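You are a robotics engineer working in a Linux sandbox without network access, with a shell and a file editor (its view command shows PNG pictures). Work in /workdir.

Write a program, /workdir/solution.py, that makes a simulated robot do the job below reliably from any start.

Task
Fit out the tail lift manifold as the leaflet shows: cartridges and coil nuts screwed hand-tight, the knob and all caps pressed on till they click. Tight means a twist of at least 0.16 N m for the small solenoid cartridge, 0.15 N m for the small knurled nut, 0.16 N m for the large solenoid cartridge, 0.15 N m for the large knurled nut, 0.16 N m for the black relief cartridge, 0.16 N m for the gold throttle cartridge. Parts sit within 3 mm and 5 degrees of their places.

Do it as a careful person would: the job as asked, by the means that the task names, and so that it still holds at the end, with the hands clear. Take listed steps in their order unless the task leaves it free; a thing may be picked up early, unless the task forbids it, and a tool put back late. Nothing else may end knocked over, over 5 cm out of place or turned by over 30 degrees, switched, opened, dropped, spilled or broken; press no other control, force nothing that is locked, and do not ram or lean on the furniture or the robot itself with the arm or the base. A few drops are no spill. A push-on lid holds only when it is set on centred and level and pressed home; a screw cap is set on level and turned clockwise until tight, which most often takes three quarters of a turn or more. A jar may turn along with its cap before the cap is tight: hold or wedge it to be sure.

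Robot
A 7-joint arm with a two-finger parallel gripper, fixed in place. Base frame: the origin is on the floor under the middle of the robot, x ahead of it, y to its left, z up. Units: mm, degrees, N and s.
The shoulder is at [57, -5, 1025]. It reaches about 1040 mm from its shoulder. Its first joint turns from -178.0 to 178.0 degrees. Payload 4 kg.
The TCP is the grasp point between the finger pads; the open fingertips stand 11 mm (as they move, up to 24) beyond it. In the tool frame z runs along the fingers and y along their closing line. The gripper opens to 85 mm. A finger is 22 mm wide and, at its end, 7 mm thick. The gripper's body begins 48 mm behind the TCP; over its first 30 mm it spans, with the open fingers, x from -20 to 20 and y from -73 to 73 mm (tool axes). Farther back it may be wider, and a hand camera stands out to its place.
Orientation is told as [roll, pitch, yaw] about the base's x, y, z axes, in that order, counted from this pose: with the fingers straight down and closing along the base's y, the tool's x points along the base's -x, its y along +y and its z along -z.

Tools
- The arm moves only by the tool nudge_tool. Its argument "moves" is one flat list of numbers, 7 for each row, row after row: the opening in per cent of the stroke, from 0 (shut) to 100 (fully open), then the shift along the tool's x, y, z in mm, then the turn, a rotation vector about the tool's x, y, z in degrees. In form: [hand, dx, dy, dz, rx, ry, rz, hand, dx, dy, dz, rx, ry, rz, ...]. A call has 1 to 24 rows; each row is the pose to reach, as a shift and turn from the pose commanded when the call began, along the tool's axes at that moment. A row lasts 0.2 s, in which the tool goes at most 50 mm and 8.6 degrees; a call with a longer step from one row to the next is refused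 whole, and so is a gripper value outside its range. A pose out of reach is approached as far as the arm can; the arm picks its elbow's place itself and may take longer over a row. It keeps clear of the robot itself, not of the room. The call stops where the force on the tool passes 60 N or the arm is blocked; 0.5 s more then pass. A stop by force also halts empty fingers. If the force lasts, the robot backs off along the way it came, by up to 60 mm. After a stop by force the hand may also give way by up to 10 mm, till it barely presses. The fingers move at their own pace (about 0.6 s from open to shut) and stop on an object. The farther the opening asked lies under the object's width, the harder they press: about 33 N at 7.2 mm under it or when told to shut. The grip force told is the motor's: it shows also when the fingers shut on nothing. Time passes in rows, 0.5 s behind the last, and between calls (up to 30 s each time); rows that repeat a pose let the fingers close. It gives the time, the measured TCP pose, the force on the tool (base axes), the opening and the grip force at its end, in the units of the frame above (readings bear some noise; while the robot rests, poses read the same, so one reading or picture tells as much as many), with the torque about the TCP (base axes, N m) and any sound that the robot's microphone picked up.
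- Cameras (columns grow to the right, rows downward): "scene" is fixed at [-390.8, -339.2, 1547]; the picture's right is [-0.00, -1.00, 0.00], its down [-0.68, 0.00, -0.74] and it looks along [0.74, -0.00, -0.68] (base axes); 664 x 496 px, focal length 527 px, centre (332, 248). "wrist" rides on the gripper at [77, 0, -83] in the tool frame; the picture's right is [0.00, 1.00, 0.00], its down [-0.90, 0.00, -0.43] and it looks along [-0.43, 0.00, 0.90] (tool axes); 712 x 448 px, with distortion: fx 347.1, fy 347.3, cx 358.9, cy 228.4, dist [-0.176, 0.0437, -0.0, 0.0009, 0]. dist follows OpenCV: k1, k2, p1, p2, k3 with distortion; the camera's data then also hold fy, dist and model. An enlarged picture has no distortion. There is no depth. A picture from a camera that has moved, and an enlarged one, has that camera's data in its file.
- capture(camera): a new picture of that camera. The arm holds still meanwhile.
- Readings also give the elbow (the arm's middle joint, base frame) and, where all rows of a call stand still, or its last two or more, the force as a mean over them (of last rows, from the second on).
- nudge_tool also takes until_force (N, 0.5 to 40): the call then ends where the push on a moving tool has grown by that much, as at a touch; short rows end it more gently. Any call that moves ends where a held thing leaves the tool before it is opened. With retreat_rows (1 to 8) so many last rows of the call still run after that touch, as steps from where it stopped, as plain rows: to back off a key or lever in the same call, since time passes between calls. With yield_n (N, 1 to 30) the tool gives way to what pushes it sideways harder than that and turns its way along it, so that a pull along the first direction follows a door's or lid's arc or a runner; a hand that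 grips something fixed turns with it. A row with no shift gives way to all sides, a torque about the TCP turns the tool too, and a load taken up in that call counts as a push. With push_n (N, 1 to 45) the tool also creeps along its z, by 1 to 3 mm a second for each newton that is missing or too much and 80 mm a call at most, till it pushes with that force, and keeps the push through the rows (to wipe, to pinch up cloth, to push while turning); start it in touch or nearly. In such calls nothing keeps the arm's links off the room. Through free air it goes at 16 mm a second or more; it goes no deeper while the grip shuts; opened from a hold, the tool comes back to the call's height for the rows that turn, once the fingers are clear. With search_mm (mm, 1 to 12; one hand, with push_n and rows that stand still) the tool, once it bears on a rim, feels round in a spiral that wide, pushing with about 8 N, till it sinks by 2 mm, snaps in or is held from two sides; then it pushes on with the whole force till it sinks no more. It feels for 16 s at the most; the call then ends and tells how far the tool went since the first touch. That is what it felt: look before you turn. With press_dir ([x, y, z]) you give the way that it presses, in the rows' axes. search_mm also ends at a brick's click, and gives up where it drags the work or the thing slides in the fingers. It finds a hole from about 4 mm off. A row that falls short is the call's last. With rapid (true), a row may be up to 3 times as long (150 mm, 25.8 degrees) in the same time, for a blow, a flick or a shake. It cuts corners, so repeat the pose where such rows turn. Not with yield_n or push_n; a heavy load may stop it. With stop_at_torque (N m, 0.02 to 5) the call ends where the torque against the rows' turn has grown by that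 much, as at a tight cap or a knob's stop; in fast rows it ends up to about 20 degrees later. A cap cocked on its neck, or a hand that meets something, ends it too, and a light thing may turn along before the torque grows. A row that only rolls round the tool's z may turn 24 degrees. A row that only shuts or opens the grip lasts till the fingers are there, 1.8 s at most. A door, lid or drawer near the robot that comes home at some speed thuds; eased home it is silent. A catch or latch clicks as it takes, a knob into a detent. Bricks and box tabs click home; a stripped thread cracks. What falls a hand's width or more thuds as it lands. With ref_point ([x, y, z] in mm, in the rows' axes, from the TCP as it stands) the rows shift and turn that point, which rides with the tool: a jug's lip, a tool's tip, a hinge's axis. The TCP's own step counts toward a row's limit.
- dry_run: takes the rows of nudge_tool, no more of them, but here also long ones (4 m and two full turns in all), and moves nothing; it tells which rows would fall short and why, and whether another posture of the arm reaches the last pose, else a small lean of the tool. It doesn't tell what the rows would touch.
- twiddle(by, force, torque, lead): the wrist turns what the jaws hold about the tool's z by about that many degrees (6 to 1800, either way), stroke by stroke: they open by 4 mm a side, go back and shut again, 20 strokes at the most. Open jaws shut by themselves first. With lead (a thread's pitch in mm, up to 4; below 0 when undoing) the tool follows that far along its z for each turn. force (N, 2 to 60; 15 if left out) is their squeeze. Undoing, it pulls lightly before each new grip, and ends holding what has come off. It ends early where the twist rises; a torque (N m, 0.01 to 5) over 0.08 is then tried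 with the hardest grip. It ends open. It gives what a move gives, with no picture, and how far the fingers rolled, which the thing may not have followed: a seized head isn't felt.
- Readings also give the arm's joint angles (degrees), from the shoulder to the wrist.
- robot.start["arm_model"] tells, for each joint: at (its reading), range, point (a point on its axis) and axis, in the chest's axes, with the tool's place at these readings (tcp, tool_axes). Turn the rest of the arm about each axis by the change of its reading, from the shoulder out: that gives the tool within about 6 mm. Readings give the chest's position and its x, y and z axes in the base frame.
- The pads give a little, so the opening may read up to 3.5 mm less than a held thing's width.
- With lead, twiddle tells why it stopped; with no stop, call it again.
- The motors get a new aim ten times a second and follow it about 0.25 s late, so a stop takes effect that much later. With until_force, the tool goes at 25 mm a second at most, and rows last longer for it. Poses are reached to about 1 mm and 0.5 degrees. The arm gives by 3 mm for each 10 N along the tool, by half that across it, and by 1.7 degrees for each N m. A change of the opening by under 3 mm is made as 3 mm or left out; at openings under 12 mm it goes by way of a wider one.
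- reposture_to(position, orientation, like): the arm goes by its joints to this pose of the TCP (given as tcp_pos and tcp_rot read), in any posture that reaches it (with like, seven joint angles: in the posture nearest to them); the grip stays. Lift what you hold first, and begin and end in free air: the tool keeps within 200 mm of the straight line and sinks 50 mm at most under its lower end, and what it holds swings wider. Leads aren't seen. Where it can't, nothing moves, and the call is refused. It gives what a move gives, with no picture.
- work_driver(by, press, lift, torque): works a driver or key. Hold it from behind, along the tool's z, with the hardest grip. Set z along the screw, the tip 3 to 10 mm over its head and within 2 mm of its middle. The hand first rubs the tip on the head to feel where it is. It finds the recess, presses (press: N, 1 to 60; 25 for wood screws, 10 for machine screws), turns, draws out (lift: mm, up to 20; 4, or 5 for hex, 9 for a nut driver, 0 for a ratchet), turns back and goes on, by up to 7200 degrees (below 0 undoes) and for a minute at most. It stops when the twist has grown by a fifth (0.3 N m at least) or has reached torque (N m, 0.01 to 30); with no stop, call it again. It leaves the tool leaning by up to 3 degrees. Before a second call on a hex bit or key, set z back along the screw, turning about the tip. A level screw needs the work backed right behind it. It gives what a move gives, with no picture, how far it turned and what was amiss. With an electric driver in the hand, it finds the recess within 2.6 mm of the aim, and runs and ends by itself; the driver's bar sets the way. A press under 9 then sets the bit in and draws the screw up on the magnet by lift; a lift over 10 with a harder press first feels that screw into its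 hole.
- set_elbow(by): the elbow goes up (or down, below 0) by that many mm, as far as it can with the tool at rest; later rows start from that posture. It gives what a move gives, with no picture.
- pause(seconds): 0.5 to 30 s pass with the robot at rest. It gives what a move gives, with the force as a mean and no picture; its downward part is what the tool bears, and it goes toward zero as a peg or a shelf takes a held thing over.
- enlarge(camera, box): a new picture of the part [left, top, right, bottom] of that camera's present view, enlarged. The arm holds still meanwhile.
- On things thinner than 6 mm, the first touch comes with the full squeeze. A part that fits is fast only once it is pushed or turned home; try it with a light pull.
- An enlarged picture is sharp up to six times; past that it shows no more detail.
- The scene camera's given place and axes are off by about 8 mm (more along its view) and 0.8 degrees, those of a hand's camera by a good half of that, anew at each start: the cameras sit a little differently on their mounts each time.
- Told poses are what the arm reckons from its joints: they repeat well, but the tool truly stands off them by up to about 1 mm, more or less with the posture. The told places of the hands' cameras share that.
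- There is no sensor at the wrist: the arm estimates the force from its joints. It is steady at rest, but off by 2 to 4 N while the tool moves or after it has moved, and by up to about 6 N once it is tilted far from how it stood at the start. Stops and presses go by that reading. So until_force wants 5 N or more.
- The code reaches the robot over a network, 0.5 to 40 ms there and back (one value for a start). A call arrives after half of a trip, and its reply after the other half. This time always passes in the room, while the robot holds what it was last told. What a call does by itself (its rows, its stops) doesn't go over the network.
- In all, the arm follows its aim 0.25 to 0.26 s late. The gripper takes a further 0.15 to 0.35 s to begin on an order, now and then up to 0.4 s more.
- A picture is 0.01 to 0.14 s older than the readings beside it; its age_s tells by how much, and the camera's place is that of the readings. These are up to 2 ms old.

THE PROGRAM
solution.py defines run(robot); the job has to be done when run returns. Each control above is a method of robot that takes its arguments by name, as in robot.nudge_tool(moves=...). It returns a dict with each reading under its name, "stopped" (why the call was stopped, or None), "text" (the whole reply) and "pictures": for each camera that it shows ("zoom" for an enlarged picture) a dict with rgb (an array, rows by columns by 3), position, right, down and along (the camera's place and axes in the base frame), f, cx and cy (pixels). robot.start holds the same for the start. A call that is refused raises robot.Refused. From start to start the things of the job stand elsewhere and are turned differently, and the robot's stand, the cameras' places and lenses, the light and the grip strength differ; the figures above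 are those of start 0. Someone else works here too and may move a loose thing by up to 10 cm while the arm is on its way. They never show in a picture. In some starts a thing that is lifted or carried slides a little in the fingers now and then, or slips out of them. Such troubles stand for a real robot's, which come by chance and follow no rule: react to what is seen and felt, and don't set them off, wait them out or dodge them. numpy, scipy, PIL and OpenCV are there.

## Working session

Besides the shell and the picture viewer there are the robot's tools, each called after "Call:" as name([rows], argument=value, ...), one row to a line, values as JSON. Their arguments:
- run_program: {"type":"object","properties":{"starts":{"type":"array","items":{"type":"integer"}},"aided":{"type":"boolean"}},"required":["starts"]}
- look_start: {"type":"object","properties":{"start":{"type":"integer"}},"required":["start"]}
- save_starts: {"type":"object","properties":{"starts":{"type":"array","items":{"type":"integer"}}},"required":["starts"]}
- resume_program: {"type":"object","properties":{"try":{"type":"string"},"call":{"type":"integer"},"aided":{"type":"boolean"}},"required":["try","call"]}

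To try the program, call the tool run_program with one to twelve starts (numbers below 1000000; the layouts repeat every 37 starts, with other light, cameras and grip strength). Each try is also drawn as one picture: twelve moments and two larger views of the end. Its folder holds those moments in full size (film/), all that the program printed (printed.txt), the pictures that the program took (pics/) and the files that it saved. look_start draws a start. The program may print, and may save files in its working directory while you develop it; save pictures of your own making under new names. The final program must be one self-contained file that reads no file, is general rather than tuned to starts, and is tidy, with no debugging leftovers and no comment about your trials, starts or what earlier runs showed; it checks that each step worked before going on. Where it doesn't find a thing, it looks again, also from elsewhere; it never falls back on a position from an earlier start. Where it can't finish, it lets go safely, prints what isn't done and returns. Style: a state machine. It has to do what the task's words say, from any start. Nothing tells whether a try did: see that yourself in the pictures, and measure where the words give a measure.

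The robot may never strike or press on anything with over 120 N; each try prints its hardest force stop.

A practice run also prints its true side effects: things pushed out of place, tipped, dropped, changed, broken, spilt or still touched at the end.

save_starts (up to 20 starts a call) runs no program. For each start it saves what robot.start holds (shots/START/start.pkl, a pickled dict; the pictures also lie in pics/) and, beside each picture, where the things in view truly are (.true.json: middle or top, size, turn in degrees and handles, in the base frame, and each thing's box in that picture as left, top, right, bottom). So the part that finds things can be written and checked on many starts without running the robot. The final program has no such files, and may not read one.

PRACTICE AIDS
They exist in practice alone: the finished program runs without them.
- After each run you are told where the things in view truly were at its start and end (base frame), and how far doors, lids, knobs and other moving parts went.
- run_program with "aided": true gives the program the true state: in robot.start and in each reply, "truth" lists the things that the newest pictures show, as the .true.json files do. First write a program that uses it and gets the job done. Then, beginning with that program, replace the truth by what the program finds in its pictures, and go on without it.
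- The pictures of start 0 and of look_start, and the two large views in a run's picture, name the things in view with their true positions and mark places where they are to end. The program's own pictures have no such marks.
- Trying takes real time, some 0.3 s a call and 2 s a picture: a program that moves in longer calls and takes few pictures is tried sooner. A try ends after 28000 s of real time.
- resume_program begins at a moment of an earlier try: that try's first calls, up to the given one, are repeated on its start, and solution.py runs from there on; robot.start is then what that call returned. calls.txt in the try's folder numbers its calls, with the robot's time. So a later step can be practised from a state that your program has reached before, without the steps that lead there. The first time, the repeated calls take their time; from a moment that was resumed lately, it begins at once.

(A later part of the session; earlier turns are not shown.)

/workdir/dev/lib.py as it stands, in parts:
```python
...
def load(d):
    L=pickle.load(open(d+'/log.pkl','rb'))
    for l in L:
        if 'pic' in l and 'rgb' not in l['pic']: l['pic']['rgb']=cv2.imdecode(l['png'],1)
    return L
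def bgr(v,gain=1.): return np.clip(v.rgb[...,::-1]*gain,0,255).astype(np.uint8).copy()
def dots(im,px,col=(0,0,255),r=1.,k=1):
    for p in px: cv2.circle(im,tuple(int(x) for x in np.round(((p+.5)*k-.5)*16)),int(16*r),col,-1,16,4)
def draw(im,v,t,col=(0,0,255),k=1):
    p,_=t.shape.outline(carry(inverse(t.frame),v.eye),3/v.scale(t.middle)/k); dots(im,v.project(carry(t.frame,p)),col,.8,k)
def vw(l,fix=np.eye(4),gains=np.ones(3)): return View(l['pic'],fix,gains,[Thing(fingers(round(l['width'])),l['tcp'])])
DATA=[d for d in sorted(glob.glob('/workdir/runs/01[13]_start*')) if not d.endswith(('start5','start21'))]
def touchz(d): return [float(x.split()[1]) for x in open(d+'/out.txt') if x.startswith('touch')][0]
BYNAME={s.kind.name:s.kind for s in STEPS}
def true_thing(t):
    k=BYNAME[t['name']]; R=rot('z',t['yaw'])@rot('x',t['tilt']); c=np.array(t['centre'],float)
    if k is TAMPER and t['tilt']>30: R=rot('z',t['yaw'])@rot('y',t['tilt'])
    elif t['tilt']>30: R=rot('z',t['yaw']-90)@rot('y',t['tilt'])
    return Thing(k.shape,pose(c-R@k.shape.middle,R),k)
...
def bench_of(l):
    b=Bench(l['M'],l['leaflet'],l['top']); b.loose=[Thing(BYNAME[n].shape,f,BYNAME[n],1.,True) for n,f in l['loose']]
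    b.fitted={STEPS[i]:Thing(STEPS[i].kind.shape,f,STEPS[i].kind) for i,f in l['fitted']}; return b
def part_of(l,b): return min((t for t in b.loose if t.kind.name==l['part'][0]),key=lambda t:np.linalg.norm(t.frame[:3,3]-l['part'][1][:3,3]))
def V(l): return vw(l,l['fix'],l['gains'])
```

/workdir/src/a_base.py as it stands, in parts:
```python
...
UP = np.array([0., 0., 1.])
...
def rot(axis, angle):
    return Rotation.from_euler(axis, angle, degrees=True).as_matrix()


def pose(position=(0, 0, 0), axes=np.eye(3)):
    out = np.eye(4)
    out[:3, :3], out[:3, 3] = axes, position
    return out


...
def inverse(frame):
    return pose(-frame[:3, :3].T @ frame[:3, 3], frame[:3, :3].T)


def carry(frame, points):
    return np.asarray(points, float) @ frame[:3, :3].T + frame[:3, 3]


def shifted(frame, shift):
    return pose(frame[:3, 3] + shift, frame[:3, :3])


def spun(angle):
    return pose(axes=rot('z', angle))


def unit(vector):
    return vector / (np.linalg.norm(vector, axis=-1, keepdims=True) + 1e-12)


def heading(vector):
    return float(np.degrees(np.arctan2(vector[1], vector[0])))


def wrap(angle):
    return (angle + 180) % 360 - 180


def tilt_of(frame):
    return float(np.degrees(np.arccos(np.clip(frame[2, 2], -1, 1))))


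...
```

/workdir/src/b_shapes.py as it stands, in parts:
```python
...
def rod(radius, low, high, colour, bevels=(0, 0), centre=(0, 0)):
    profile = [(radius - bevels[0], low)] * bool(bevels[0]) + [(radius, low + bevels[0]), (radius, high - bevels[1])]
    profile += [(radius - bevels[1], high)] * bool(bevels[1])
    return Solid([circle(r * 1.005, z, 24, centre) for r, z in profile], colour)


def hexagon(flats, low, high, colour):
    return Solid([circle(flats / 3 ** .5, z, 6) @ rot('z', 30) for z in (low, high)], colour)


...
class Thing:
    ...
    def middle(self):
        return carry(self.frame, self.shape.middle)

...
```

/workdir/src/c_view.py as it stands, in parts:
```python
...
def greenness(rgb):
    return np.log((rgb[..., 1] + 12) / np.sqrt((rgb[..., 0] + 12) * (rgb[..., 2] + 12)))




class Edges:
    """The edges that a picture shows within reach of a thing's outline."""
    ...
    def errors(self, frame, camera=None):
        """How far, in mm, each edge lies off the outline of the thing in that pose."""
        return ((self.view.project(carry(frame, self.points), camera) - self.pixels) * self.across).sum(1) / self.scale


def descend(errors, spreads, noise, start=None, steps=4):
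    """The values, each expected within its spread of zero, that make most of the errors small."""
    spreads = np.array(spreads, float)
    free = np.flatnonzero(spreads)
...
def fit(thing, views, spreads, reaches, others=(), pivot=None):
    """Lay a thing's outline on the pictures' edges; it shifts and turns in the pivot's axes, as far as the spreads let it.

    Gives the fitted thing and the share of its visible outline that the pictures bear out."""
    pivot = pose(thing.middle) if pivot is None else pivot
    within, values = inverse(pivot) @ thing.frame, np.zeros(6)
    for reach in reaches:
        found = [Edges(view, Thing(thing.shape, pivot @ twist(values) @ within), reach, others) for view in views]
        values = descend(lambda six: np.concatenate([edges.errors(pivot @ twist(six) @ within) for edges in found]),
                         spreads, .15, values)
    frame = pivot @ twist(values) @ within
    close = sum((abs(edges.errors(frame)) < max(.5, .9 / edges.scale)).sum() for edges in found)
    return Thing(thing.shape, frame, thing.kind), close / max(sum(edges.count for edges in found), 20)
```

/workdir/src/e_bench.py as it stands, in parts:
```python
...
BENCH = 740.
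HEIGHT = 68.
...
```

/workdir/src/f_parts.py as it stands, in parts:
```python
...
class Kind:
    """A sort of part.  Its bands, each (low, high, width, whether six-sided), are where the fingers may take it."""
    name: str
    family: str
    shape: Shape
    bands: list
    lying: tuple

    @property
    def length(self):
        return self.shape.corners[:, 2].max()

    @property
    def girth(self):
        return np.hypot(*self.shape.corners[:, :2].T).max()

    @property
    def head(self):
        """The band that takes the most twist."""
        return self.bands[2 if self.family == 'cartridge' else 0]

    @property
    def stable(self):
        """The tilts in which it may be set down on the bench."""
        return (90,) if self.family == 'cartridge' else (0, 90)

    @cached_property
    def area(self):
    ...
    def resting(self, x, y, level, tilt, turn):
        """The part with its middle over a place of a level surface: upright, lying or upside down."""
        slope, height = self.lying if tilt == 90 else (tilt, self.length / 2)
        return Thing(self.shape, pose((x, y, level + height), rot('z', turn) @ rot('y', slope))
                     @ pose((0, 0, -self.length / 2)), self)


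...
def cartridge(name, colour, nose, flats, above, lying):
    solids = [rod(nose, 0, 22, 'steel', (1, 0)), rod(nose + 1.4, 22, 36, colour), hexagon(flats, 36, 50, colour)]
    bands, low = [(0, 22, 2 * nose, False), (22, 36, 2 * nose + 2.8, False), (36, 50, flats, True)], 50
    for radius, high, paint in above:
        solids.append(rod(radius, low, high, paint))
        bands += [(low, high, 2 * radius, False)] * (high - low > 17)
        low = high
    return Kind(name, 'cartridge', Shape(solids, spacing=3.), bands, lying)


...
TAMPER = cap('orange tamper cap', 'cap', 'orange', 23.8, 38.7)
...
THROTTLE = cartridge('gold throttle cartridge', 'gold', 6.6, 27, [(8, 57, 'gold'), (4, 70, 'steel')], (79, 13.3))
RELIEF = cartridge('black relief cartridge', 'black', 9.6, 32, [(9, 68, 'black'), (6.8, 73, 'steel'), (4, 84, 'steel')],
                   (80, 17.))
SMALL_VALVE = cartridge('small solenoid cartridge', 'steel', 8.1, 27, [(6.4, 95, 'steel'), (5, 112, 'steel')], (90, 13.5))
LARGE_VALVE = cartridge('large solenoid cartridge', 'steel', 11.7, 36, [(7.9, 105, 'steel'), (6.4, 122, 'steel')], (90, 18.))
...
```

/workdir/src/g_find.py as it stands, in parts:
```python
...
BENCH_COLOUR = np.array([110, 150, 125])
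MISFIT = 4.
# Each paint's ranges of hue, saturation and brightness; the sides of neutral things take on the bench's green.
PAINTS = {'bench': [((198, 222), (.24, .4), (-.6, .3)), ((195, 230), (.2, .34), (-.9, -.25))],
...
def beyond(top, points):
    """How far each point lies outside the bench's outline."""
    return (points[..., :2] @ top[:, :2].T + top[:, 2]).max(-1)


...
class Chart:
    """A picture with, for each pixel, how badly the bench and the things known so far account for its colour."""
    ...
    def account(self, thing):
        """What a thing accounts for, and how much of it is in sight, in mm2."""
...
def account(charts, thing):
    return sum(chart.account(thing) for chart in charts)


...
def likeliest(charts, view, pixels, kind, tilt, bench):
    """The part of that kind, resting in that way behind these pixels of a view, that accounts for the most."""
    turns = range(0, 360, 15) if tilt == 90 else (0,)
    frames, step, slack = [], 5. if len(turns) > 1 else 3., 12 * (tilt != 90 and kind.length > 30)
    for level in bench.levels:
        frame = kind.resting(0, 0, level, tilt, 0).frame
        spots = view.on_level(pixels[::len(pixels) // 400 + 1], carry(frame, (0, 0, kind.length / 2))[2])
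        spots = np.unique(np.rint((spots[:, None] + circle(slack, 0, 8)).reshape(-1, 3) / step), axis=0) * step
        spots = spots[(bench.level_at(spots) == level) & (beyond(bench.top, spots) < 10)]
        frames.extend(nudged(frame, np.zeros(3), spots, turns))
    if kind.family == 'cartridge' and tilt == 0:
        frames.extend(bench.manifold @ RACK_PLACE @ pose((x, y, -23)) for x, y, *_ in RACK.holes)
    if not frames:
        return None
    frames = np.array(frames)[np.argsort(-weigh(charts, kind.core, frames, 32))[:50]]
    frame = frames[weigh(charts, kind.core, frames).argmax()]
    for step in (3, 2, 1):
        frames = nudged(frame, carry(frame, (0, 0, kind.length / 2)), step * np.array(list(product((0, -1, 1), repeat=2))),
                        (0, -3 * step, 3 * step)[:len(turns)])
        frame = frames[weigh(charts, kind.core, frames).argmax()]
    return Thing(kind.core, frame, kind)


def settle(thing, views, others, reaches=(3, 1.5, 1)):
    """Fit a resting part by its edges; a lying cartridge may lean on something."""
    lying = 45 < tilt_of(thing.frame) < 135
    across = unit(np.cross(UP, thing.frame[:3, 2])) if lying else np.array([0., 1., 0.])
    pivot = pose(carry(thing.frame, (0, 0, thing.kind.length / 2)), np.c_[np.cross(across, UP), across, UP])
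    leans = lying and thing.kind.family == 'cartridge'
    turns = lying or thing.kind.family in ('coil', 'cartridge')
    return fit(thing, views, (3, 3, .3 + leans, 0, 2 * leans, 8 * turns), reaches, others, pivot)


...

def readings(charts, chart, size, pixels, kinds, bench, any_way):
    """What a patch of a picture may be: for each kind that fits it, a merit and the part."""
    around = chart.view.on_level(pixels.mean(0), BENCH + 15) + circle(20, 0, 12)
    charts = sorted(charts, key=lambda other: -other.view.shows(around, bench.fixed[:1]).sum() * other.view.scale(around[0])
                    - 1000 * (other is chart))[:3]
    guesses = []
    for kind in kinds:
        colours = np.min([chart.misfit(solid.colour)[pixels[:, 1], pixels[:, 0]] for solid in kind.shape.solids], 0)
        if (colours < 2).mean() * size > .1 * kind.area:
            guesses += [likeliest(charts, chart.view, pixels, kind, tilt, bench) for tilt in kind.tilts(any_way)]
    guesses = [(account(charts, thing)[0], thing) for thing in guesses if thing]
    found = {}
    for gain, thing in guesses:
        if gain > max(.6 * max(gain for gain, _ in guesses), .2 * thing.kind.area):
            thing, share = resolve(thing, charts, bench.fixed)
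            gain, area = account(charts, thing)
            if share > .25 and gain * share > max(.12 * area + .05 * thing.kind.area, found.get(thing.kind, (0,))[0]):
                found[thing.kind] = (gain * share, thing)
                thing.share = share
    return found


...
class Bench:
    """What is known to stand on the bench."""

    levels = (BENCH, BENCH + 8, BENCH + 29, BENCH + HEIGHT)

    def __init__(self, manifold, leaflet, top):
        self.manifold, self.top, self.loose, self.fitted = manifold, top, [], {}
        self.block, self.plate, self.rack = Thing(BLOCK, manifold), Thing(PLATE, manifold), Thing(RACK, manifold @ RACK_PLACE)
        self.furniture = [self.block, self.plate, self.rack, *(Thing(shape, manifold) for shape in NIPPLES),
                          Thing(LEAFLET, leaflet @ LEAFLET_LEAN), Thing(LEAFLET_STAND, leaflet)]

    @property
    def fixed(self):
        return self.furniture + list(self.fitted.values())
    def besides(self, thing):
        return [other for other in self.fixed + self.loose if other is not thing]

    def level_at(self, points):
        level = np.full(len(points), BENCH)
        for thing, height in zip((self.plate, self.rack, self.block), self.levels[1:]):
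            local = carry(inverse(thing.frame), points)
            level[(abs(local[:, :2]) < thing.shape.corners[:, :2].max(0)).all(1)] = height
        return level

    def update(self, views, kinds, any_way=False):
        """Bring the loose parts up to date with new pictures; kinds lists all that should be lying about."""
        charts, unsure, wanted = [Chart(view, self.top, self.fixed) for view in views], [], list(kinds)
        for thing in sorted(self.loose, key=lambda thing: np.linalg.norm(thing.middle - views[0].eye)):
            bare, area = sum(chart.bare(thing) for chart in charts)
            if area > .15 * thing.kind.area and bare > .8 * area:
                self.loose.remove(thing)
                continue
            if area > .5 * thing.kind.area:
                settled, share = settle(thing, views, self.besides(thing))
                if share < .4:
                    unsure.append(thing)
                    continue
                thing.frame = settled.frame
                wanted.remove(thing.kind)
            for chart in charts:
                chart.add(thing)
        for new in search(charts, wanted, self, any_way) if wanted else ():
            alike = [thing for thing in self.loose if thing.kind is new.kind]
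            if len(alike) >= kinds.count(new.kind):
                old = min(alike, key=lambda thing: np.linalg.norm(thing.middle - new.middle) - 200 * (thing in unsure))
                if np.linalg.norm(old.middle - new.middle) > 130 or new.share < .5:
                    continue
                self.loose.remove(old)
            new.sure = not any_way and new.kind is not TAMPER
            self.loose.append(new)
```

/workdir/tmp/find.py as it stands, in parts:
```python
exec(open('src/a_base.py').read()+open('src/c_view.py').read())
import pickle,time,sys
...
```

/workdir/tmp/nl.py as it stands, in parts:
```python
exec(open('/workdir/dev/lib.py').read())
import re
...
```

```bash
cd /workdir && export OMP_NUM_THREADS=1 OPENBLAS_NUM_THREADS=1; cat tmp/t_plan.py; ls shots | tr '\n' ' '; ls runs | tr '\n' ' '; grep -n "twidd" runs/017_start2/out.txt | sed -e 's/ j\[[^]]*\]//' | cut -c1-260; grep -n "SEEK gold\|MAKE_ROOM" runs/017_start4/out.txt | head -5
```

```text
exec(open('dev/lib.py').read())
class R: pass
d=DATA[0]; L=load(d); fix,M=pickle.load(open(d+'/cal.pkl','rb')); r=R(); r.start=pickle.load(open('shots/0/start.pkl','rb')); J=Job(r); J.manifold=M
Ls=[l for l in L if l['tag'] in('survey',)]; gains=balance([vw(l,fix) for l in Ls]); V=[vw(l,fix,gains) for l in Ls]
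J.bench=J.furnish(V)
if os.path.exists('tmp/loose.pkl'): J.bench.loose=[Thing(BYNAME[n].shape,f,BYNAME[n]) for n,f in pickle.load(open('tmp/loose.pkl','rb'))]
else: J.bench.update(V,J.lying_about); pickle.dump([(t.kind.name,t.frame) for t in J.bench.loose],open('tmp/loose.pkl','wb'))
while J.todo:
    t=time.time(); s=J.choose()
    if s==J.make_room: s=J.make_room()
    m=J.move; h=m.hold.tool; D=J.destination(J.space(without=J.part),m.hold)
    print(f'{J.step} {time.time()-t:.1f}s n{len(holds(J.part.kind))} tilt {tilt_of(J.part.frame):.0f} tooltilt {180 - tilt_of(m.tool):.0f}/{180-tilt_of(D.tool):.0f} phi {180 - tilt_of(h):.0f} tip {carry(h, (0, 0, tip(m.hold.width)))} w {m.hold.width:.0f} open {m.opening:.0f}/{D.opening:.0f} cost {m.cost:.1f}/{D.cost:.1f} aside {J.aside}')
    if J.step.kind in (THROTTLE,LARGE_VALVE,TAMPER):
        S=J.space(without=J.part); w=J.part.kind.bands[2%len(J.part.kind.bands)][2]*1.155
        for lean in (-60,-52,-45,-37,-30,30,37,45,52,60):
            T=pose((0,0,43 if J.step.twist else 30),downward(0,lean))@pose((0,0,3.5-tip(w)))
            print('   ',lean,round(hand_gap(T,w+4,J.part.kind.core.cloud),1),[int(S.gap(f@T,w+10)) for f in J.seats(M,J.step.rests)], [int(S.chain.stretch(f@T)) for f in J.seats(M,J.step.rests)][::4])
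    J.bench.loose.remove(J.part); J.bench.fitted[J.step]=Thing(J.step.kind.shape,J.step.seat(M,J.step.home),J.step.kind); J.todo.pop(0)
0 1 10 11 12 13 14 15 16 17 18 19 2 20 21 22 23 24 25 26 27 28 29 3 30 31 32 33 34 35 36 4 5 6 7 8 9 003_start0 004_start0 005_start0 006_start0 007_start0 008_start0 009_start0 010_start0 011_start0 011_start1 011_start2 012_start2 013_start10 013_start13 013_start17 013_start21 013_start26 013_start29 013_start3 013_start33 013_start5 013_start8 014_start0 015_start0 016_start0 017_start0 017_start1 017_start2 017_start3 017_start4 017_start6 356:    c241 414s twidd n0 {'by': 1287.6686422791295, 'force': 20, 'torque': 0.2, 'lead': 1.5} p[105.34  26.09  24.5 ] w45.3 F[-0.5  1.1  0.3] T-0.02   fingers rolled: 1030.0
483:    c324 621s twidd n0 {'by': 1231.0030125577903, 'force': 20, 'torque': 0.2, 'lead': 1.5} p[34.77 25.85 23.8 ] w48.3 F[-0.7 -0.9  1.2] T0.12   fingers rolled: 1030.0
668:    c435 870s twidd n0 {'by': 1675.9528339894016, 'force': 20, 'torque': 0.2, 'lead': 1.5} p[-105.31   26.41   58.5 ] w19.5 F[ 0.  -0.5 -0.8] T0.18   fingers rolled: 1030.0
669:    c436 892s twidd n0 {'by': 238.23811842906593, 'force': 20, 'torque': 0.2, 'lead': 1.5} p[-105.38   25.91   58.7 ] w19.5 F[-0.5  0.2  0.5] T0.02 the twist at the wrist rose to the torque asked for  fingers rolled: 32.0 | stopped: the twist at the wrist 
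737:    c485 1040s twidd n0 {'by': 1641.8418811037852, 'force': 20, 'torque': 0.2, 'lead': 1.5} p[-34.95  26.59  68.  ] w24.9 F[-0.1  0.3 -0.2] T0.17   fingers rolled: 1030.0
738:    c486 1062s twidd n0 {'by': 130.37822945559014, 'force': 20, 'torque': 0.2, 'lead': 1.5} p[-36.36  25.88  67.9 ] w24.9 F[-0.6  0.9  1.2] T0.02 the twist at the wrist rose to the torque asked for  fingers rolled: 32.0 | stopped: the twist at the wrist ro
970:    c635 1342s twidd n0 {'by': 1800.0, 'force': 20, 'torque': 0.2, 'lead': 1.5} p[-105.24   26.06   93.2 ] w39.9 F[ 0.4 -0.4 -1.5] T0.16   fingers rolled: 1030.0
971:    c636 1401s twidd n0 {'by': 1247.2801698451724, 'force': 20, 'torque': 0.2, 'lead': 1.5} p[-105.45   25.84   89.6 ] w38.7 F[-0.4  0.9  0.6] T0.18   fingers rolled: 720.0
972:    c637 1444s twidd n0 {'by': 383.71867565180537, 'force': 20, 'torque': 0.2, 'lead': 1.5} p[-105.94   25.21   88.  ] w38.7 F[-0.5  0.2  0.1] T-0.01   fingers rolled: 384.0
1052:    c694 1590s twidd n0 {'by': 1800.0, 'force': 20, 'torque': 0.2, 'lead': 1.5} p[-35.37  25.74 103.  ] w45.6 F[-0.1  1.2  0.3] T-0.02   fingers rolled: 1030.0
1053:    c695 1650s twidd n0 {'by': 1307.481139792261, 'force': 20, 'torque': 0.2, 'lead': 1.5} p[-35.09  26.87 101.  ] w45.6 F[-0.6  0.5  0. ] T0.07   fingers rolled: 720.0
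1054:    c696 1702s twidd n0 {'by': 828.0094773198994, 'force': 20, 'torque': 0.2, 'lead': 1.5} p[-35.09  26.02 100.4 ] w45.9 F[-0.8 -0.1 -0.8] T-0.04 the twist at the wrist rose to the torque asked for  fingers rolled: 399.0 | stopped: the twist at the wrist 
497:MAKE_ROOM gold throttle cartridge at FC t=430 real=337 cpu=72
518:SEEK gold throttle cartridge at FC t=456 real=360 cpu=82
527:MAKE_ROOM gold throttle cartridge at FC t=466 real=371 cpu=87
548:SEEK gold throttle cartridge at FC t=491 real=387 cpu=93
557:MAKE_ROOM gold throttle cartridge at FC t=500 real=395 cpu=97
```

```bash
cd /workdir && export OMP_NUM_THREADS=1 OPENBLAS_NUM_THREADS=1; cat > tmp/top.py <<'E'
exec(open('/workdir/dev/lib.py').read())
ims=[]
for arg in sys.argv[1:]:
    run,i=arg.split(':'); L=load('/workdir/runs/'+run); l=L[int(i)]; b=bench_of(l); Mi=inverse(b.manifold)
    im=np.full((520,1200,3),255,np.uint8); px=lambda p:np.c_[carry(Mi,p)[:,0]+640,260-carry(Mi,p)[:,1]]
    g=np.array(list(product(range(-640,560,4),range(-260,260,4),(0,)))); o=beyond(b.top,carry(b.manifold,g))>0
    dots(im,px(carry(b.manifold,g[o])),(200,200,200),2.5)
    for t in b.fixed: dots(im,px(t.cloud),(120,120,120),.8)
    for t in b.loose:
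        dots(im,px(t.cloud),(0,0,255),.8); p=px(t.middle[None])[0]; cv2.putText(im,''.join(w[:2] for w in t.kind.name.split()),(int(p[0])+12,int(p[1])-12),0,.4,(255,0,0),1)
    dots(im,px(np.array([[57.,-5,0]])),(0,160,0),8); print(px(np.array([[57.,-5,0]]))-[640,260])
    ims.append(im)
cv2.imwrite('/workdir/tmp/a.png',np.vstack(ims))
E
python tmp/top.py 017_start4:20 017_start1:20
```

```text
[[-57.02 515.08]]
[[ 43.29 565.88]]
```

View /workdir/tmp/a.png

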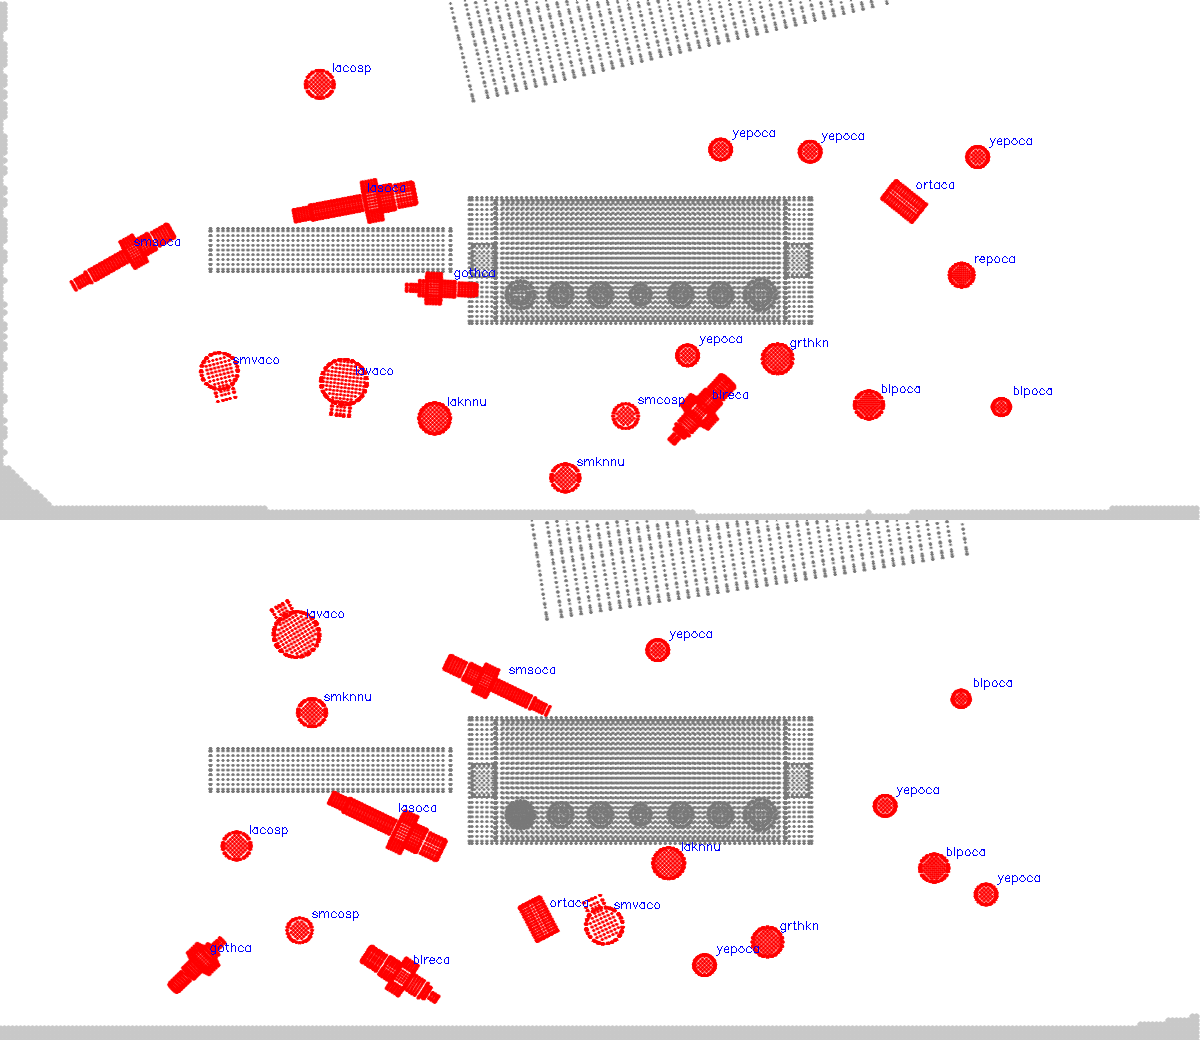

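```bash
cd /workdir && cp -r src src_017 && python - <<'E'
import re
def sub(path, old, new, count=1):
    s=open(path).read(); assert s.count(old)>=1, (path, old); open(path,'w').write(s.replace(old,new,count))
sub('src/c_view.py','''    return np.log((rgb[..., 1] + 12) / np.sqrt((rgb[..., 0] + 12) * (rgb[..., 2] + 12)))




class''','''    return np.log((rgb[..., 1] + 12) / np.sqrt((rgb[..., 0] + 12) * (rgb[..., 2] + 12)))


class''')
sub('src/c_view.py','''* self.across).sum(1) / self.scale

''','''* self.across).sum(1) / self.scale

    def matches(self, frame):
        return int((abs(self.errors(frame)) < max(.5, .9 / self.scale)).sum())

''')
sub('src/c_view.py','''    close = sum((abs(edges.errors(frame)) < max(.5, .9 / edges.scale)).sum() for edges in found)
    return Thing(thing.shape, frame, thing.kind), close / max(sum(edges.count for edges in found), 20)
''','''    matches = sum(edges.matches(frame) for edges in found)
    return Thing(thing.shape, frame, thing.kind), matches / max(sum(edges.count for edges in found), 20)


def support(thing, views, others):
    """How many points of a thing's outline the pictures bear out, less those that they do not."""
    return sum(2 * edges.matches(thing.frame) - edges.count for edges in (Edges(view, thing, 1, others) for view in views))
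''')
s=open('src/g_find.py').read()
a=s.index('def settle('); b=s.index('def readings(')
s=s[:a]+'''def grounded(thing):
    """The part raised or lowered till it rests on the nearest of the level surfaces."""
    rises = LEVELS - thing.bottom
    return Thing(thing.shape, shifted(thing.frame, rises[abs(rises).argmin()] * UP), thing.kind)


def settle(thing, views, others, reaches=(3, 1.5, 1)):
    """Fit a resting part by its edges; a lying cartridge may lean on something."""
    across = unit(np.cross(UP, thing.frame[:3, 2])) if thing.lying else np.array([0., 1., 0.])
    pivot = pose(carry(thing.frame, (0, 0, thing.kind.length / 2)), np.c_[np.cross(across, UP), across, UP])
    if thing.lying and thing.kind.family == 'cartridge':
        thing = grounded(fit(grounded(thing), views, (3, 3, .5, 0, 2, 8), reaches, others, pivot)[0])
    turns = thing.lying or thing.kind.family in ('coil', 'cartridge')
    return fit(thing, views, (3, 3, .2, 0, 0, 8 * turns), reaches, others, pivot)


def resolve(thing, charts, others):
    """Settle what a rough search leaves open: which way a part lies and how far along, or where a coil's plug points.

    Gives the part and the share of its outline that the pictures bear out."""
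    kind, views = thing.kind, [chart.view for chart in charts]
    thing, share = settle(Thing(kind.core, thing.frame, kind), views, others, (5, 3, 1.5))
    if kind.family == 'coil':
        coils = [Thing(kind.shape, thing.frame @ spun(turn), kind) for turn in range(0, 360, 12)]
        coils = [fit(coil, views, (0, 0, 0, 0, 0, 5), (3, 1), others, coil.frame)[0]
                 for coil in coils if coil.bottom > thing.bottom - 3]
        return settle(max(coils, key=lambda coil: support(coil, views, others)), views, others, (1.5, 1))
    found = [(thing, share)]
    if kind.family == 'cartridge' and thing.lying:
        middle, along = carry(thing.frame, (0, 0, kind.length / 2)), heading(thing.frame[:3, 2])
        for turn, slope in product((0, 180), (0, 11, -9)):
            frame = pose(middle, rot('z', along + turn) @ rot('y', kind.lying[0] + slope))
            guesses = [Thing(kind.shape, frame @ pose((0, 0, shift - kind.length / 2)), kind) for shift in range(-24, 25, 4)]
            guesses = [Thing(kind.shape, shifted(guess.frame, (thing.bottom - guess.bottom) * UP), kind) for guess in guesses]
            found.append(settle(max(guesses, key=lambda guess: account(charts, guess)[0]), views, others))
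    return max(found, key=lambda result: account(charts, result[0])[0] * result[1])


'''+s[b:]
s=s.replace('''    levels = (BENCH, BENCH + 8, BENCH + 29, BENCH + HEIGHT)

''','').replace('bench.levels','LEVELS').replace('self.levels[1:]','LEVELS[1:]')
s=s.replace('''MISFIT = 4.
''','''LEVELS = BENCH + np.array([0, 8, 29, HEIGHT])
MISFIT = 4.
''')
s=s.replace('''                thing.frame = settled.frame
                wanted''','''                thing.frame = settled.frame if share > .6 else thing.frame
                wanted''')
s=s[:s.index('            alike = [thing for thing in self.loose')]+'''            alike = [thing for thing in self.loose if thing.kind is new.kind]
            new.sure = not any_way and new.kind is not TAMPER
            if len(alike) < kinds.count(new.kind):
                self.loose.append(new)
                continue
            old = min(alike, key=lambda thing: np.linalg.norm(thing.middle - new.middle) - 200 * (thing in unsure))
            if np.linalg.norm(old.middle - new.middle) < 130 and new.share > .5:
                old.frame, old.sure = new.frame, new.sure
'''
open('src/g_find.py','w').write(s)
sub('src/b_shapes.py','''    @property
    def cloud(self):
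        return carry(self.frame, self.shape.cloud)
''','''    @property
    def cloud(self):
        return carry(self.frame, self.shape.cloud)

    @property
    def bottom(self):
        return carry(self.frame, self.shape.corners)[:, 2].min()

    @property
    def lying(self):
        return 45 < tilt_of(self.frame) < 135
''')
sub('src/f_parts.py','[(0, 22, 2 * nose, False)','[(0, 22, 2 * nose + 1.8, False)')
E
cat > tmp/t_res.py <<'E'
exec(open('/workdir/dev/lib.py').read())
for k in (THROTTLE,RELIEF,SMALL_VALVE,LARGE_VALVE): print(k.name,k.resting(0,0,BENCH,90,0).bottom)
fam=sys.argv[2]
for d in sorted(glob.glob('/workdir/runs/%s'%sys.argv[1])):
    L=load(d); n={}
    for i,l in enumerate(L):
        if l['tag']=='approach' and l['zoom'] is None and BYNAME[l['part'][0]].family==fam:
            n[l['part'][0]]=n.get(l['part'][0],0)+1
            if n[l['part'][0]]>2: continue
            b=bench_of(l); p=part_of(l,b); v=V(l); o=b.besides(p); t0=time.time()
            r,share=resolve(p,[Chart(v,b.top,o)],o)
            tr=[t for t in l['truth'] if t['name']==p.kind.name]
            if not tr: continue
            T=true_thing(tr[0]); ax=0 if fam=='coil' else 2
            print(d[-6:],i,p.kind.name[:12],'err',(r.middle-T.middle).round(1),'yaw %.1f (prior %.0f) tilt %.1f/%d share %.2f %.1fs'%(wrap(heading(r.frame[:3,ax])-heading(T.frame[:3,ax])),wrap(heading(p.frame[:3,ax])-heading(T.frame[:3,ax])),tilt_of(r.frame),tr[0]['tilt'],share,time.time()-t0))
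E
export OMP_NUM_THREADS=1 OPENBLAS_NUM_THREADS=1; python tmp/t_res.py '017*' coil > tmp/o1 2>&1 & python tmp/t_res.py '017*' cartridge > tmp/o2 2>&1; wait; cat tmp/o1; tail -n +5 tmp/o2
```

```text
gold throttle cartridge 740.238842018833
black relief cartridge 740.2011868858032
small solenoid cartridge 740.0
large solenoid cartridge 740.0
start0 157 small valve  err [ 0.5 -0.6 -0.5] yaw -5.4 (prior 0) tilt 0.0/0 share 0.60 1.6s
start0 164 large valve  err [-0.  -1.3 -0.6] yaw -8.7 (prior -3) tilt 0.0/0 share 0.59 1.4s
start0 166 large valve  err [-0.1 -0.  -0.2] yaw -0.5 (prior 167) tilt 0.0/0 share 0.77 1.4s
start1 197 small valve  err [-0.8 -0.2  0.6] yaw 2.7 (prior 2) tilt 0.0/0 share 0.70 1.2s
start1 265 large valve  err [-0.5 -1.6  0.2] yaw -0.3 (prior 2) tilt 0.0/0 share 0.72 1.1s
start2 144 small valve  err [ 0.4  1.4 -0.1] yaw 0.3 (prior 2) tilt 0.0/0 share 0.73 1.2s
start2 151 large valve  err [ 0.9  0.9 -0.8] yaw 0.7 (prior 2) tilt 0.0/0 share 0.73 1.2s
start3 157 small valve  err [ 1.1 -0.1 -0.7] yaw 1.3 (prior 1) tilt 0.0/0 share 0.71 1.1s
start3 164 large valve  err [ 0.2 -0.8 -1.2] yaw -1.8 (prior -1) tilt 0.0/0 share 0.67 1.1s
start4 249 small valve  err [-0.5 -1.  -1.2] yaw 0.3 (prior -1) tilt 0.0/0 share 0.80 1.2s
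start4 256 large valve  err [ 4.9 -9.6 -0.1] yaw 174.5 (prior -1) tilt 0.0/0 share 0.66 1.2s
start4 258 large valve  err [-2.6 -1.3  0.1] yaw 18.9 (prior 161) tilt 0.0/0 share 0.97 1.0s
start6 125 small valve  err [ 0.5  0.7 -0.3] yaw 0.1 (prior 2) tilt 0.0/0 share 0.82 1.0s
start6 132 large valve  err [-0.1  0.8 -0.3] yaw -0.6 (prior 2) tilt 0.0/0 share 0.76 1.0s
start6 134 large valve  err [0.5 0.9 0. ] yaw 0.2 (prior 163) tilt 0.0/0 share 0.73 0.9s
start0 85 gold throttl err [ 0.9 -0.7  0.9] yaw -0.3 (prior -7) tilt 77.2/79 share 0.55 1.4s
start0 87 gold throttl err [ 0.2 -0.9  0. ] yaw -0.2 (prior 0) tilt 79.8/79 share 0.64 1.1s
start0 96 black relief err [ 0.4 -1.6  0.3] yaw -0.1 (prior 0) tilt 78.9/80 share 0.54 1.1s
start0 101 black relief err [-0.1 -0.  -1. ] yaw 0.3 (prior 0) tilt 88.8/80 share 0.57 1.2s
start0 118 small soleno err [ 0.1 -0.7  2.5] yaw 0.6 (prior 0) tilt 84.1/90 share 0.42 1.0s
start0 127 large soleno err [-0.1 -1.6  1.1] yaw 5.6 (prior 11) tilt 89.8/93 share 0.63 1.1s
start0 128 large soleno err [ 0.1 -1.4  1. ] yaw 5.6 (prior 6) tilt 90.1/93 share 0.55 1.2s
start1 132 gold throttl err [-0.8 -2.5  0.3] yaw -0.6 (prior -0) tilt 77.9/79 share 0.76 1.1s
start1 137 gold throttl err [-0.7 -4.   0.7] yaw -18.2 (prior -18) tilt 77.4/79 share 0.65 1.0s
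start1 146 black relief err [-0.8 -0.6 -0.9] yaw -0.2 (prior -0) tilt 87.4/80 share 0.67 1.1s
start1 155 small soleno err [-0.2 -0.6  0.4] yaw -1.4 (prior -0) tilt 90.1/90 share 0.43 1.1s
start1 160 small soleno err [-0.5 -0.1  1.2] yaw -0.9 (prior -0) tilt 87.7/90 share 0.54 1.0s
start1 174 large soleno err [-0.4 -1.7  0.9] yaw 0.2 (prior 0) tilt 88.0/90 share 0.69 1.2s
start2 64 gold throttl err [ 1.3  0.4 -0.6] yaw 0.0 (prior 0) tilt 0.0/0 share 0.73 0.3s
start2 77 black relief err [ 6.4 -0.   4.8] yaw -0.5 (prior 2) tilt 72.0/80 share 0.36 1.2s
start2 78 black relief err [ 2.2 -2.3  1.3] yaw 0.9 (prior 1) tilt 77.3/80 share 0.57 1.0s
start2 96 small soleno err [-0.1  0.1  1.4] yaw -0.1 (prior -1) tilt 87.0/90 share 0.63 1.0s
start2 103 small soleno err [ 0.1 -0.8  1.7] yaw 0.6 (prior 0) tilt 86.1/90 share 0.54 1.0s
start2 120 large soleno err [0.1 0.8 0.9] yaw -0.1 (prior -6) tilt 87.7/90 share 0.58 1.0s
start3 64 gold throttl err [ 1.2 -1.9 -1.2] yaw -0.4 (prior -1) tilt 73.8/71 share 0.60 1.2s
start3 66 gold throttl err [ 0.6 -1.5  2.7] yaw -0.7 (prior -0) tilt 66.2/71 share 0.55 1.2s
start3 98 black relief err [ 2.1 -0.3  0.9] yaw 0.9 (prior 2) tilt 77.8/80 share 0.46 1.2s
start3 99 black relief err [2.4 0.2 0.6] yaw 0.3 (prior 1) tilt 78.5/80 share 0.54 0.8s
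start3 108 small soleno err [ 0.4 -1.2  1.4] yaw 0.3 (prior -0) tilt 87.5/90 share 0.59 0.8s
start3 113 small soleno err [-0.  -0.1  1.7] yaw -1.3 (prior 0) tilt 86.4/90 share 0.47 0.6s
start3 134 large soleno err [ 0.4 -1.1  3.6] yaw 0.0 (prior -2) tilt 81.3/90 share 0.39 0.6s
start4 99 large soleno err [-0.9  0.5 -0.2] yaw -0.1 (prior -1) tilt 91.1/90 share 0.50 1.0s
start4 104 large soleno err [-1.1  0.7 -0.2] yaw 0.2 (prior 0) tilt 91.0/90 share 0.50 1.0s
start4 143 black relief err [-1.4  2.1  1.3] yaw 0.3 (prior -0) tilt 77.4/80 share 0.62 0.9s
start4 144 black relief err [-1.   0.8 -0.4] yaw 2.2 (prior 0) tilt 81.2/80 share 0.50 0.9s
start4 153 small soleno err [-1.7 -1.1  0.5] yaw -0.2 (prior -1) tilt 90.1/90 share 0.53 0.8s
start4 158 small soleno err [-0.6  0.1  0.2] yaw 0.1 (prior -0) tilt 91.1/90 share 0.52 0.8s
start6 64 gold throttl err [0.9 0.8 0.2] yaw -0.3 (prior -0) tilt 78.4/79 share 0.58 1.1s
start6 73 black relief err [ 1.3  0.7 -1. ] yaw 0.4 (prior 2) tilt 88.9/80 share 0.52 1.2s
start6 82 small soleno err [1.1 0.6 1.2] yaw -0.5 (prior 0) tilt 88.0/90 share 0.63 1.0s
start6 91 large soleno err [1.8 1.1 0.9] yaw 0.2 (prior 0) tilt 87.6/90 share 0.68 1.1s
start6 96 large soleno err [ 0.3  0.7 -0.1] yaw 0.1 (prior -0) tilt 90.0/90 share 0.53 0.8s
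```

```bash
cd /workdir && export OMP_NUM_THREADS=1 OPENBLAS_NUM_THREADS=1; cat > tmp/t_ov.py <<'E'
exec(open('/workdir/dev/lib.py').read())
ims=[]
for arg in sys.argv[1:]:
    run,idx=arg.split(':'); L=load('/workdir/runs/'+run)
    for i in map(int,idx.split(',')):
        l=L[i]; v=V(l); b=bench_of(l); p=part_of(l,b); o=b.besides(p)
        T=true_thing([t for t in l['truth'] if t['name']==p.kind.name][0])
        if p.kind.family=='cartridge' and T.lying: T=Thing(T.shape,pose(T.middle,rot('z',heading(T.frame[:3,2]))@rot('y',tilt_of(T.frame)))@pose(-T.shape.middle),T.kind)
        r,s=fit(T,[v],(1,1,.3,.3,.3,1),(1.5,1),o); im=bgr(v,1.3); e=Edges(v,r,1,o); draw(im,v,r)
        ok=abs(e.errors(r.frame))<.5; dots(im,e.pixels[ok],(0,255,0),1.5); print(i,s); ims.append(im)
cv2.imwrite('/workdir/tmp/a.png',np.vstack([np.hstack(ims[i:i+2]) for i in range(0,len(ims),2)]))
E
python tmp/t_ov.py 017_start6:65,74,83 017_start4:257
```

```text
65 0.7153558052434457
74 0.5469255663430421
83 0.7659574468085106
257 0.7716262975778547
```

View /workdir/tmp/a.png

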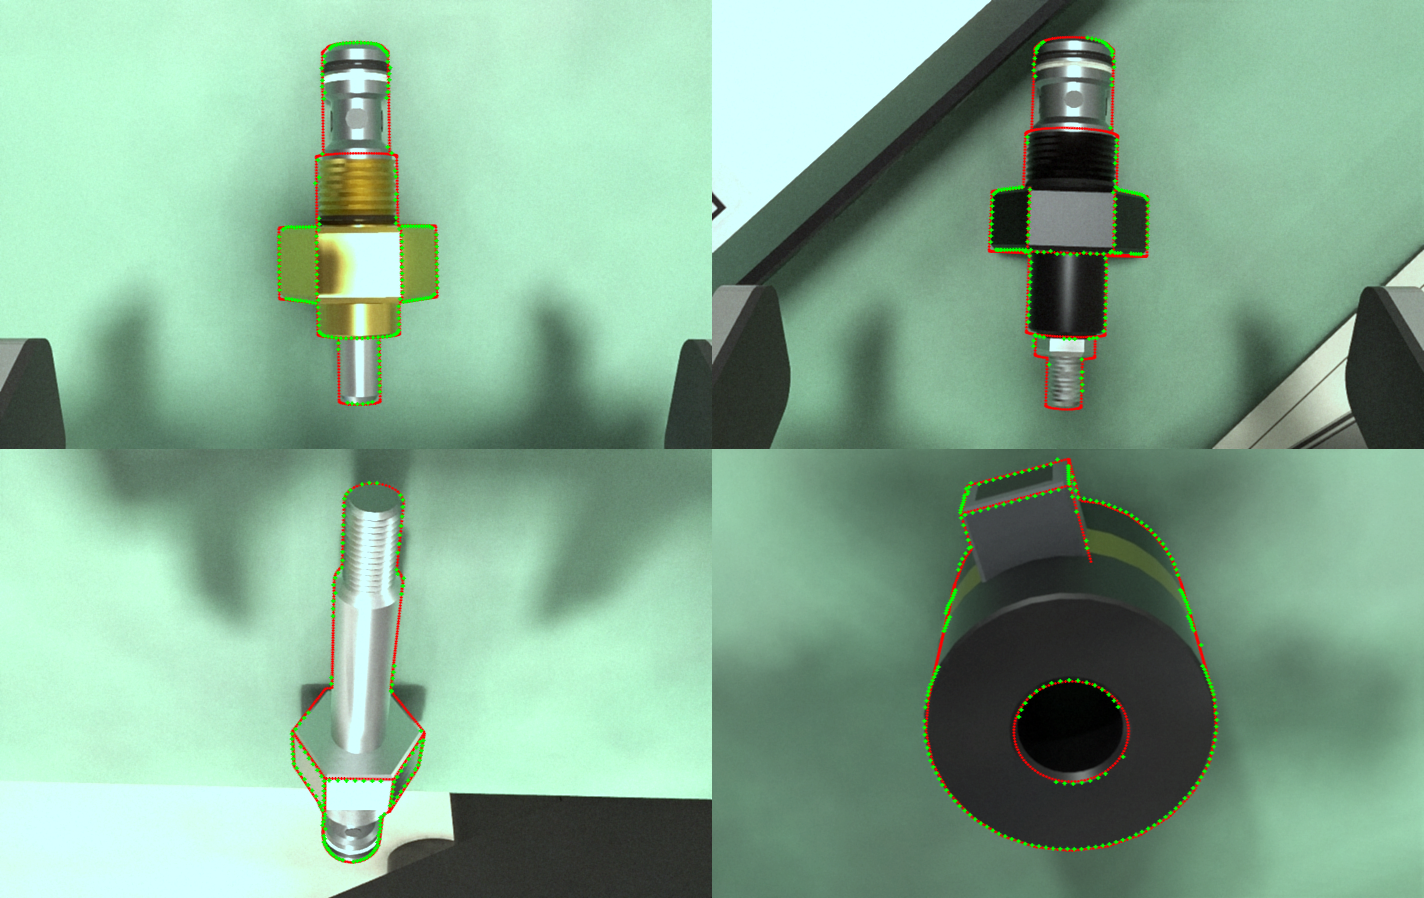

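```bash
cd /workdir && cat > dev/ed.py <<'E'
def sub(path, old, new, count=1):
    path='/workdir/src/'+path if '/' not in path else path
    s=open(path).read(); assert s.count(old)>=1, (path, old); open(path,'w').write(s.replace(old,new,count))
def between(path, first, nxt, new):
    path='/workdir/src/'+path if '/' not in path else path
    s=open(path).read(); a=s.index(first); b=s.index(nxt,a+1) if nxt else len(s); open(path,'w').write(s[:a]+new+s[b:])
E
python - <<'E'
exec(open('/workdir/dev/ed.py').read())
sub('c_view.py','''less those that they do not."""
    return sum(2 * edges''','''less half of those that they do not."""
    return sum(3 * edges''')
sub('c_view.py','for view in views))\n','for view in views)) / 2\n')
sub('f_parts.py','''    solids = [rod(nose, 0, 22, 'steel', (1, 0)), rod(nose + 1.4, 22, 36, colour), hexagon(flats, 36, 50, colour)]
''','''    solids = [rod(nose, 0, 10, 'metal', (1, 0)), rod(nose - 1.2, 10, 22, 'steel'), rod(nose + 1.3, 22, 36, colour),
              hexagon(flats, 36, 50, colour)]
''')
sub('f_parts.py',"rod(nose, 0, 10, 'metal'","rod(nose, 0, 10, 'steel'")
sub('f_parts.py',"(6.8, 73, 'steel'), (4, 84, 'steel')","(6.2, 73, 'steel'), (3.5, 84, 'steel')")
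sub('g_find.py','''    found = [(thing, share)]
    if kind.family == 'cartridge' and thing.lying:
        middle, along = carry(thing.frame, (0, 0, kind.length / 2)), heading(thing.frame[:3, 2])
        for turn''','''    found = [(thing, share)]
    if kind.family == 'cartridge' and thing.lying:
        middle, along = carry(thing.frame, (0, 0, kind.length / 2)), heading(thing.frame[:3, 2])
        for turn''')
sub('g_find.py','''    return max(found, key=lambda result: account(charts, result[0])[0] * result[1])
''','''    return max(found, key=lambda result: account(charts, result[0])[0] * result[1]
               * (1 - abs(tilt_of(result[0].frame) - kind.lying[0]) / 120))
''')
sub('g_find.py','(3, 3, .5, 0, 2, 8)','(3, 3, .5, 0, 1, 8)')
sub('/workdir/tmp/t_res.py','[Chart(v,b.top,o)]',"[Chart(w,b.top,o) for w in [v]+[V(L[i+1])]*(L[i+1]['zoom'] is not None)]")
E
export OMP_NUM_THREADS=1 OPENBLAS_NUM_THREADS=1; python tmp/t_res.py '017*' coil > tmp/o1 2>&1 & python tmp/t_res.py '017*' cartridge > tmp/o2 2>&1; wait; tail -n +5 tmp/o1 | cut -c6-; tail -n +5 tmp/o2 | sed 's/(prior[^)]*)//; s/  */ /g' | cut -c6-
```

```text
0 157 small valve  err [ 0.4 -1.1 -0.5] yaw -0.3 (prior 0) tilt 0.0/0 share 0.79 2.7s
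0 164 large valve  err [-0.5 -0.8 -0.5] yaw -1.0 (prior -3) tilt 0.0/0 share 0.67 2.3s
0 166 large valve  err [-0.2  0.   0.1] yaw -0.2 (prior 167) tilt 0.0/0 share 0.79 2.4s
1 197 small valve  err [-1.  -0.3  0.7] yaw 2.5 (prior 2) tilt 0.0/0 share 0.71 2.3s
1 265 large valve  err [-0.7 -1.6  0.2] yaw -0.5 (prior 2) tilt 0.0/0 share 0.77 1.9s
2 144 small valve  err [ 0.2  1.6 -0.2] yaw 0.2 (prior 2) tilt 0.0/0 share 0.72 2.1s
2 151 large valve  err [ 0.8  0.9 -0.7] yaw 0.3 (prior 2) tilt 0.0/0 share 0.76 2.5s
3 157 small valve  err [ 1.1  0.  -0.5] yaw 0.9 (prior 1) tilt 0.0/0 share 0.75 2.3s
3 164 large valve  err [-0.  -0.8 -1.2] yaw -1.8 (prior -1) tilt 0.0/0 share 0.71 2.6s
4 249 small valve  err [-0.7 -1.3 -1. ] yaw 5.3 (prior -1) tilt 0.0/0 share 0.67 2.3s
4 256 large valve  err [  3.7 -10.2   0. ] yaw 159.6 (prior -1) tilt 0.0/0 share 0.65 2.5s
4 258 large valve  err [-2.6 -1.3  0.4] yaw 17.5 (prior 161) tilt 0.0/0 share 0.91 2.6s
6 125 small valve  err [ 0.4  0.7 -0.2] yaw 0.4 (prior 2) tilt 0.0/0 share 0.81 2.5s
6 132 large valve  err [-0.   0.7 -0.1] yaw -0.5 (prior 2) tilt 0.0/0 share 0.76 2.6s
6 134 large valve  err [1.1 0.4 0.3] yaw -9.2 (prior 163) tilt 0.0/0 share 0.74 2.6s
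0 85 gold throttl err [ 0.1 -0.7 -0.1] yaw -0.1 tilt 80.2/79 share 0.70 2.4s
0 87 gold throttl err [-0. -1. -0.1] yaw -0.1 tilt 79.5/79 share 0.72 2.1s
0 96 black relief err [-0.2 -1.3 -0.5] yaw -0.1 tilt 80.0/80 share 0.65 2.8s
0 101 black relief err [-0.2 0. -0.5] yaw 0.3 tilt 80.7/80 share 0.62 2.5s
0 118 small soleno err [ 0.8 -0.9 0.5] yaw 0.3 tilt 89.8/90 share 0.57 1.8s
0 127 large soleno err [-0. -1.6 1. ] yaw 5.7 tilt 90.2/93 share 0.61 1.0s
0 128 large soleno err [ 0.1 -1.4 0.9] yaw 5.7 tilt 90.4/93 share 0.53 2.1s
1 132 gold throttl err [-1. -2. 0.] yaw -0.3 tilt 78.0/79 share 0.84 2.3s
1 137 gold throttl err [-0.8 -3. 0.2] yaw -18.2 tilt 77.5/79 share 0.76 2.5s
1 146 black relief err [-1. -0.7 -0.6] yaw -0.3 tilt 81.3/80 share 0.71 2.4s
1 155 small soleno err [ 0.2 -1. 0.5] yaw 0.3 tilt 89.6/90 share 0.53 2.1s
1 160 small soleno err [-0.5 -0.1 1. ] yaw -0.5 tilt 88.0/90 share 0.58 1.9s
1 174 large soleno err [-1.8 -2.3 0.6] yaw 0.1 tilt 88.7/90 share 0.80 2.5s
2 64 gold throttl err [ 0.8 0.4 -0.6] yaw 0.0 tilt 0.0/0 share 0.67 0.5s
2 77 black relief err [ 6.8 -3.5 -0.2] yaw -179.4 tilt 80.4/80 share 0.36 1.1s
2 78 black relief err [ 1.8 -1.4 -0.4] yaw 0.6 tilt 80.3/80 share 0.62 2.9s
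2 96 small soleno err [-0.1 0. 1. ] yaw -0.1 tilt 87.9/90 share 0.63 2.6s
2 103 small soleno err [ 0.3 -0.7 1.3] yaw 0.5 tilt 86.9/90 share 0.57 2.6s
2 120 large soleno err [0. 0.4 0.2] yaw -0.1 tilt 89.1/90 share 0.60 2.4s
3 64 gold throttl err [ 2.3 -3.1 -2.6] yaw -0.5 tilt 76.3/71 share 0.62 2.5s
3 66 gold throttl err [-1. 0.2 -3.5] yaw -0.7 tilt 78.1/71 share 0.50 1.3s
3 98 black relief err [ 2.3 -0.3 0.6] yaw 0.9 tilt 78.3/80 share 0.55 1.4s
3 99 black relief err [ 0.7 -0.8 0.2] yaw 1.1 tilt 78.8/80 share 0.66 3.0s
3 108 small soleno err [ 1.4 -1. 0.2] yaw 0.1 tilt 90.6/90 share 0.63 2.3s
3 113 small soleno err [0.6 0.1 1.4] yaw 0.4 tilt 86.7/90 share 0.57 2.5s
3 134 large soleno err [ 0.5 -1.2 -0.2] yaw -0.1 tilt 90.3/90 share 0.49 2.1s
4 99 large soleno err [-1. 0.6 -0.1] yaw 0.0 tilt 91.0/90 share 0.55 2.4s
4 104 large soleno err [-1.1 0.8 -0.1] yaw 0.3 tilt 90.9/90 share 0.54 2.2s
4 143 black relief err [-1.4 0.3 0.1] yaw 0.7 tilt 79.1/80 share 0.59 0.8s
4 144 black relief err [-1.2 0.5 -0.4] yaw 0.7 tilt 80.3/80 share 0.48 2.2s
4 153 small soleno err [-1.7 -0.8 0.4] yaw -0.1 tilt 89.9/90 share 0.52 2.1s
4 158 small soleno err [-0.6 0.2 0.1] yaw 0.0 tilt 91.2/90 share 0.55 2.1s
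6 64 gold throttl err [ 1. 0.6 -0.2] yaw -0.3 tilt 79.2/79 share 0.71 2.4s
6 73 black relief err [ 1.5 0.6 -0.5] yaw -0.0 tilt 81.0/80 share 0.60 2.4s
6 82 small soleno err [0.5 1. 0.7] yaw -0.5 tilt 89.0/90 share 0.70 1.8s
6 91 large soleno err [ 0.8 1.1 -0.2] yaw 0.2 tilt 89.8/90 share 0.67 2.2s
6 96 large soleno err [ 0.4 0.6 -0.4] yaw -0.1 tilt 90.8/90 share 0.64 2.0s
```

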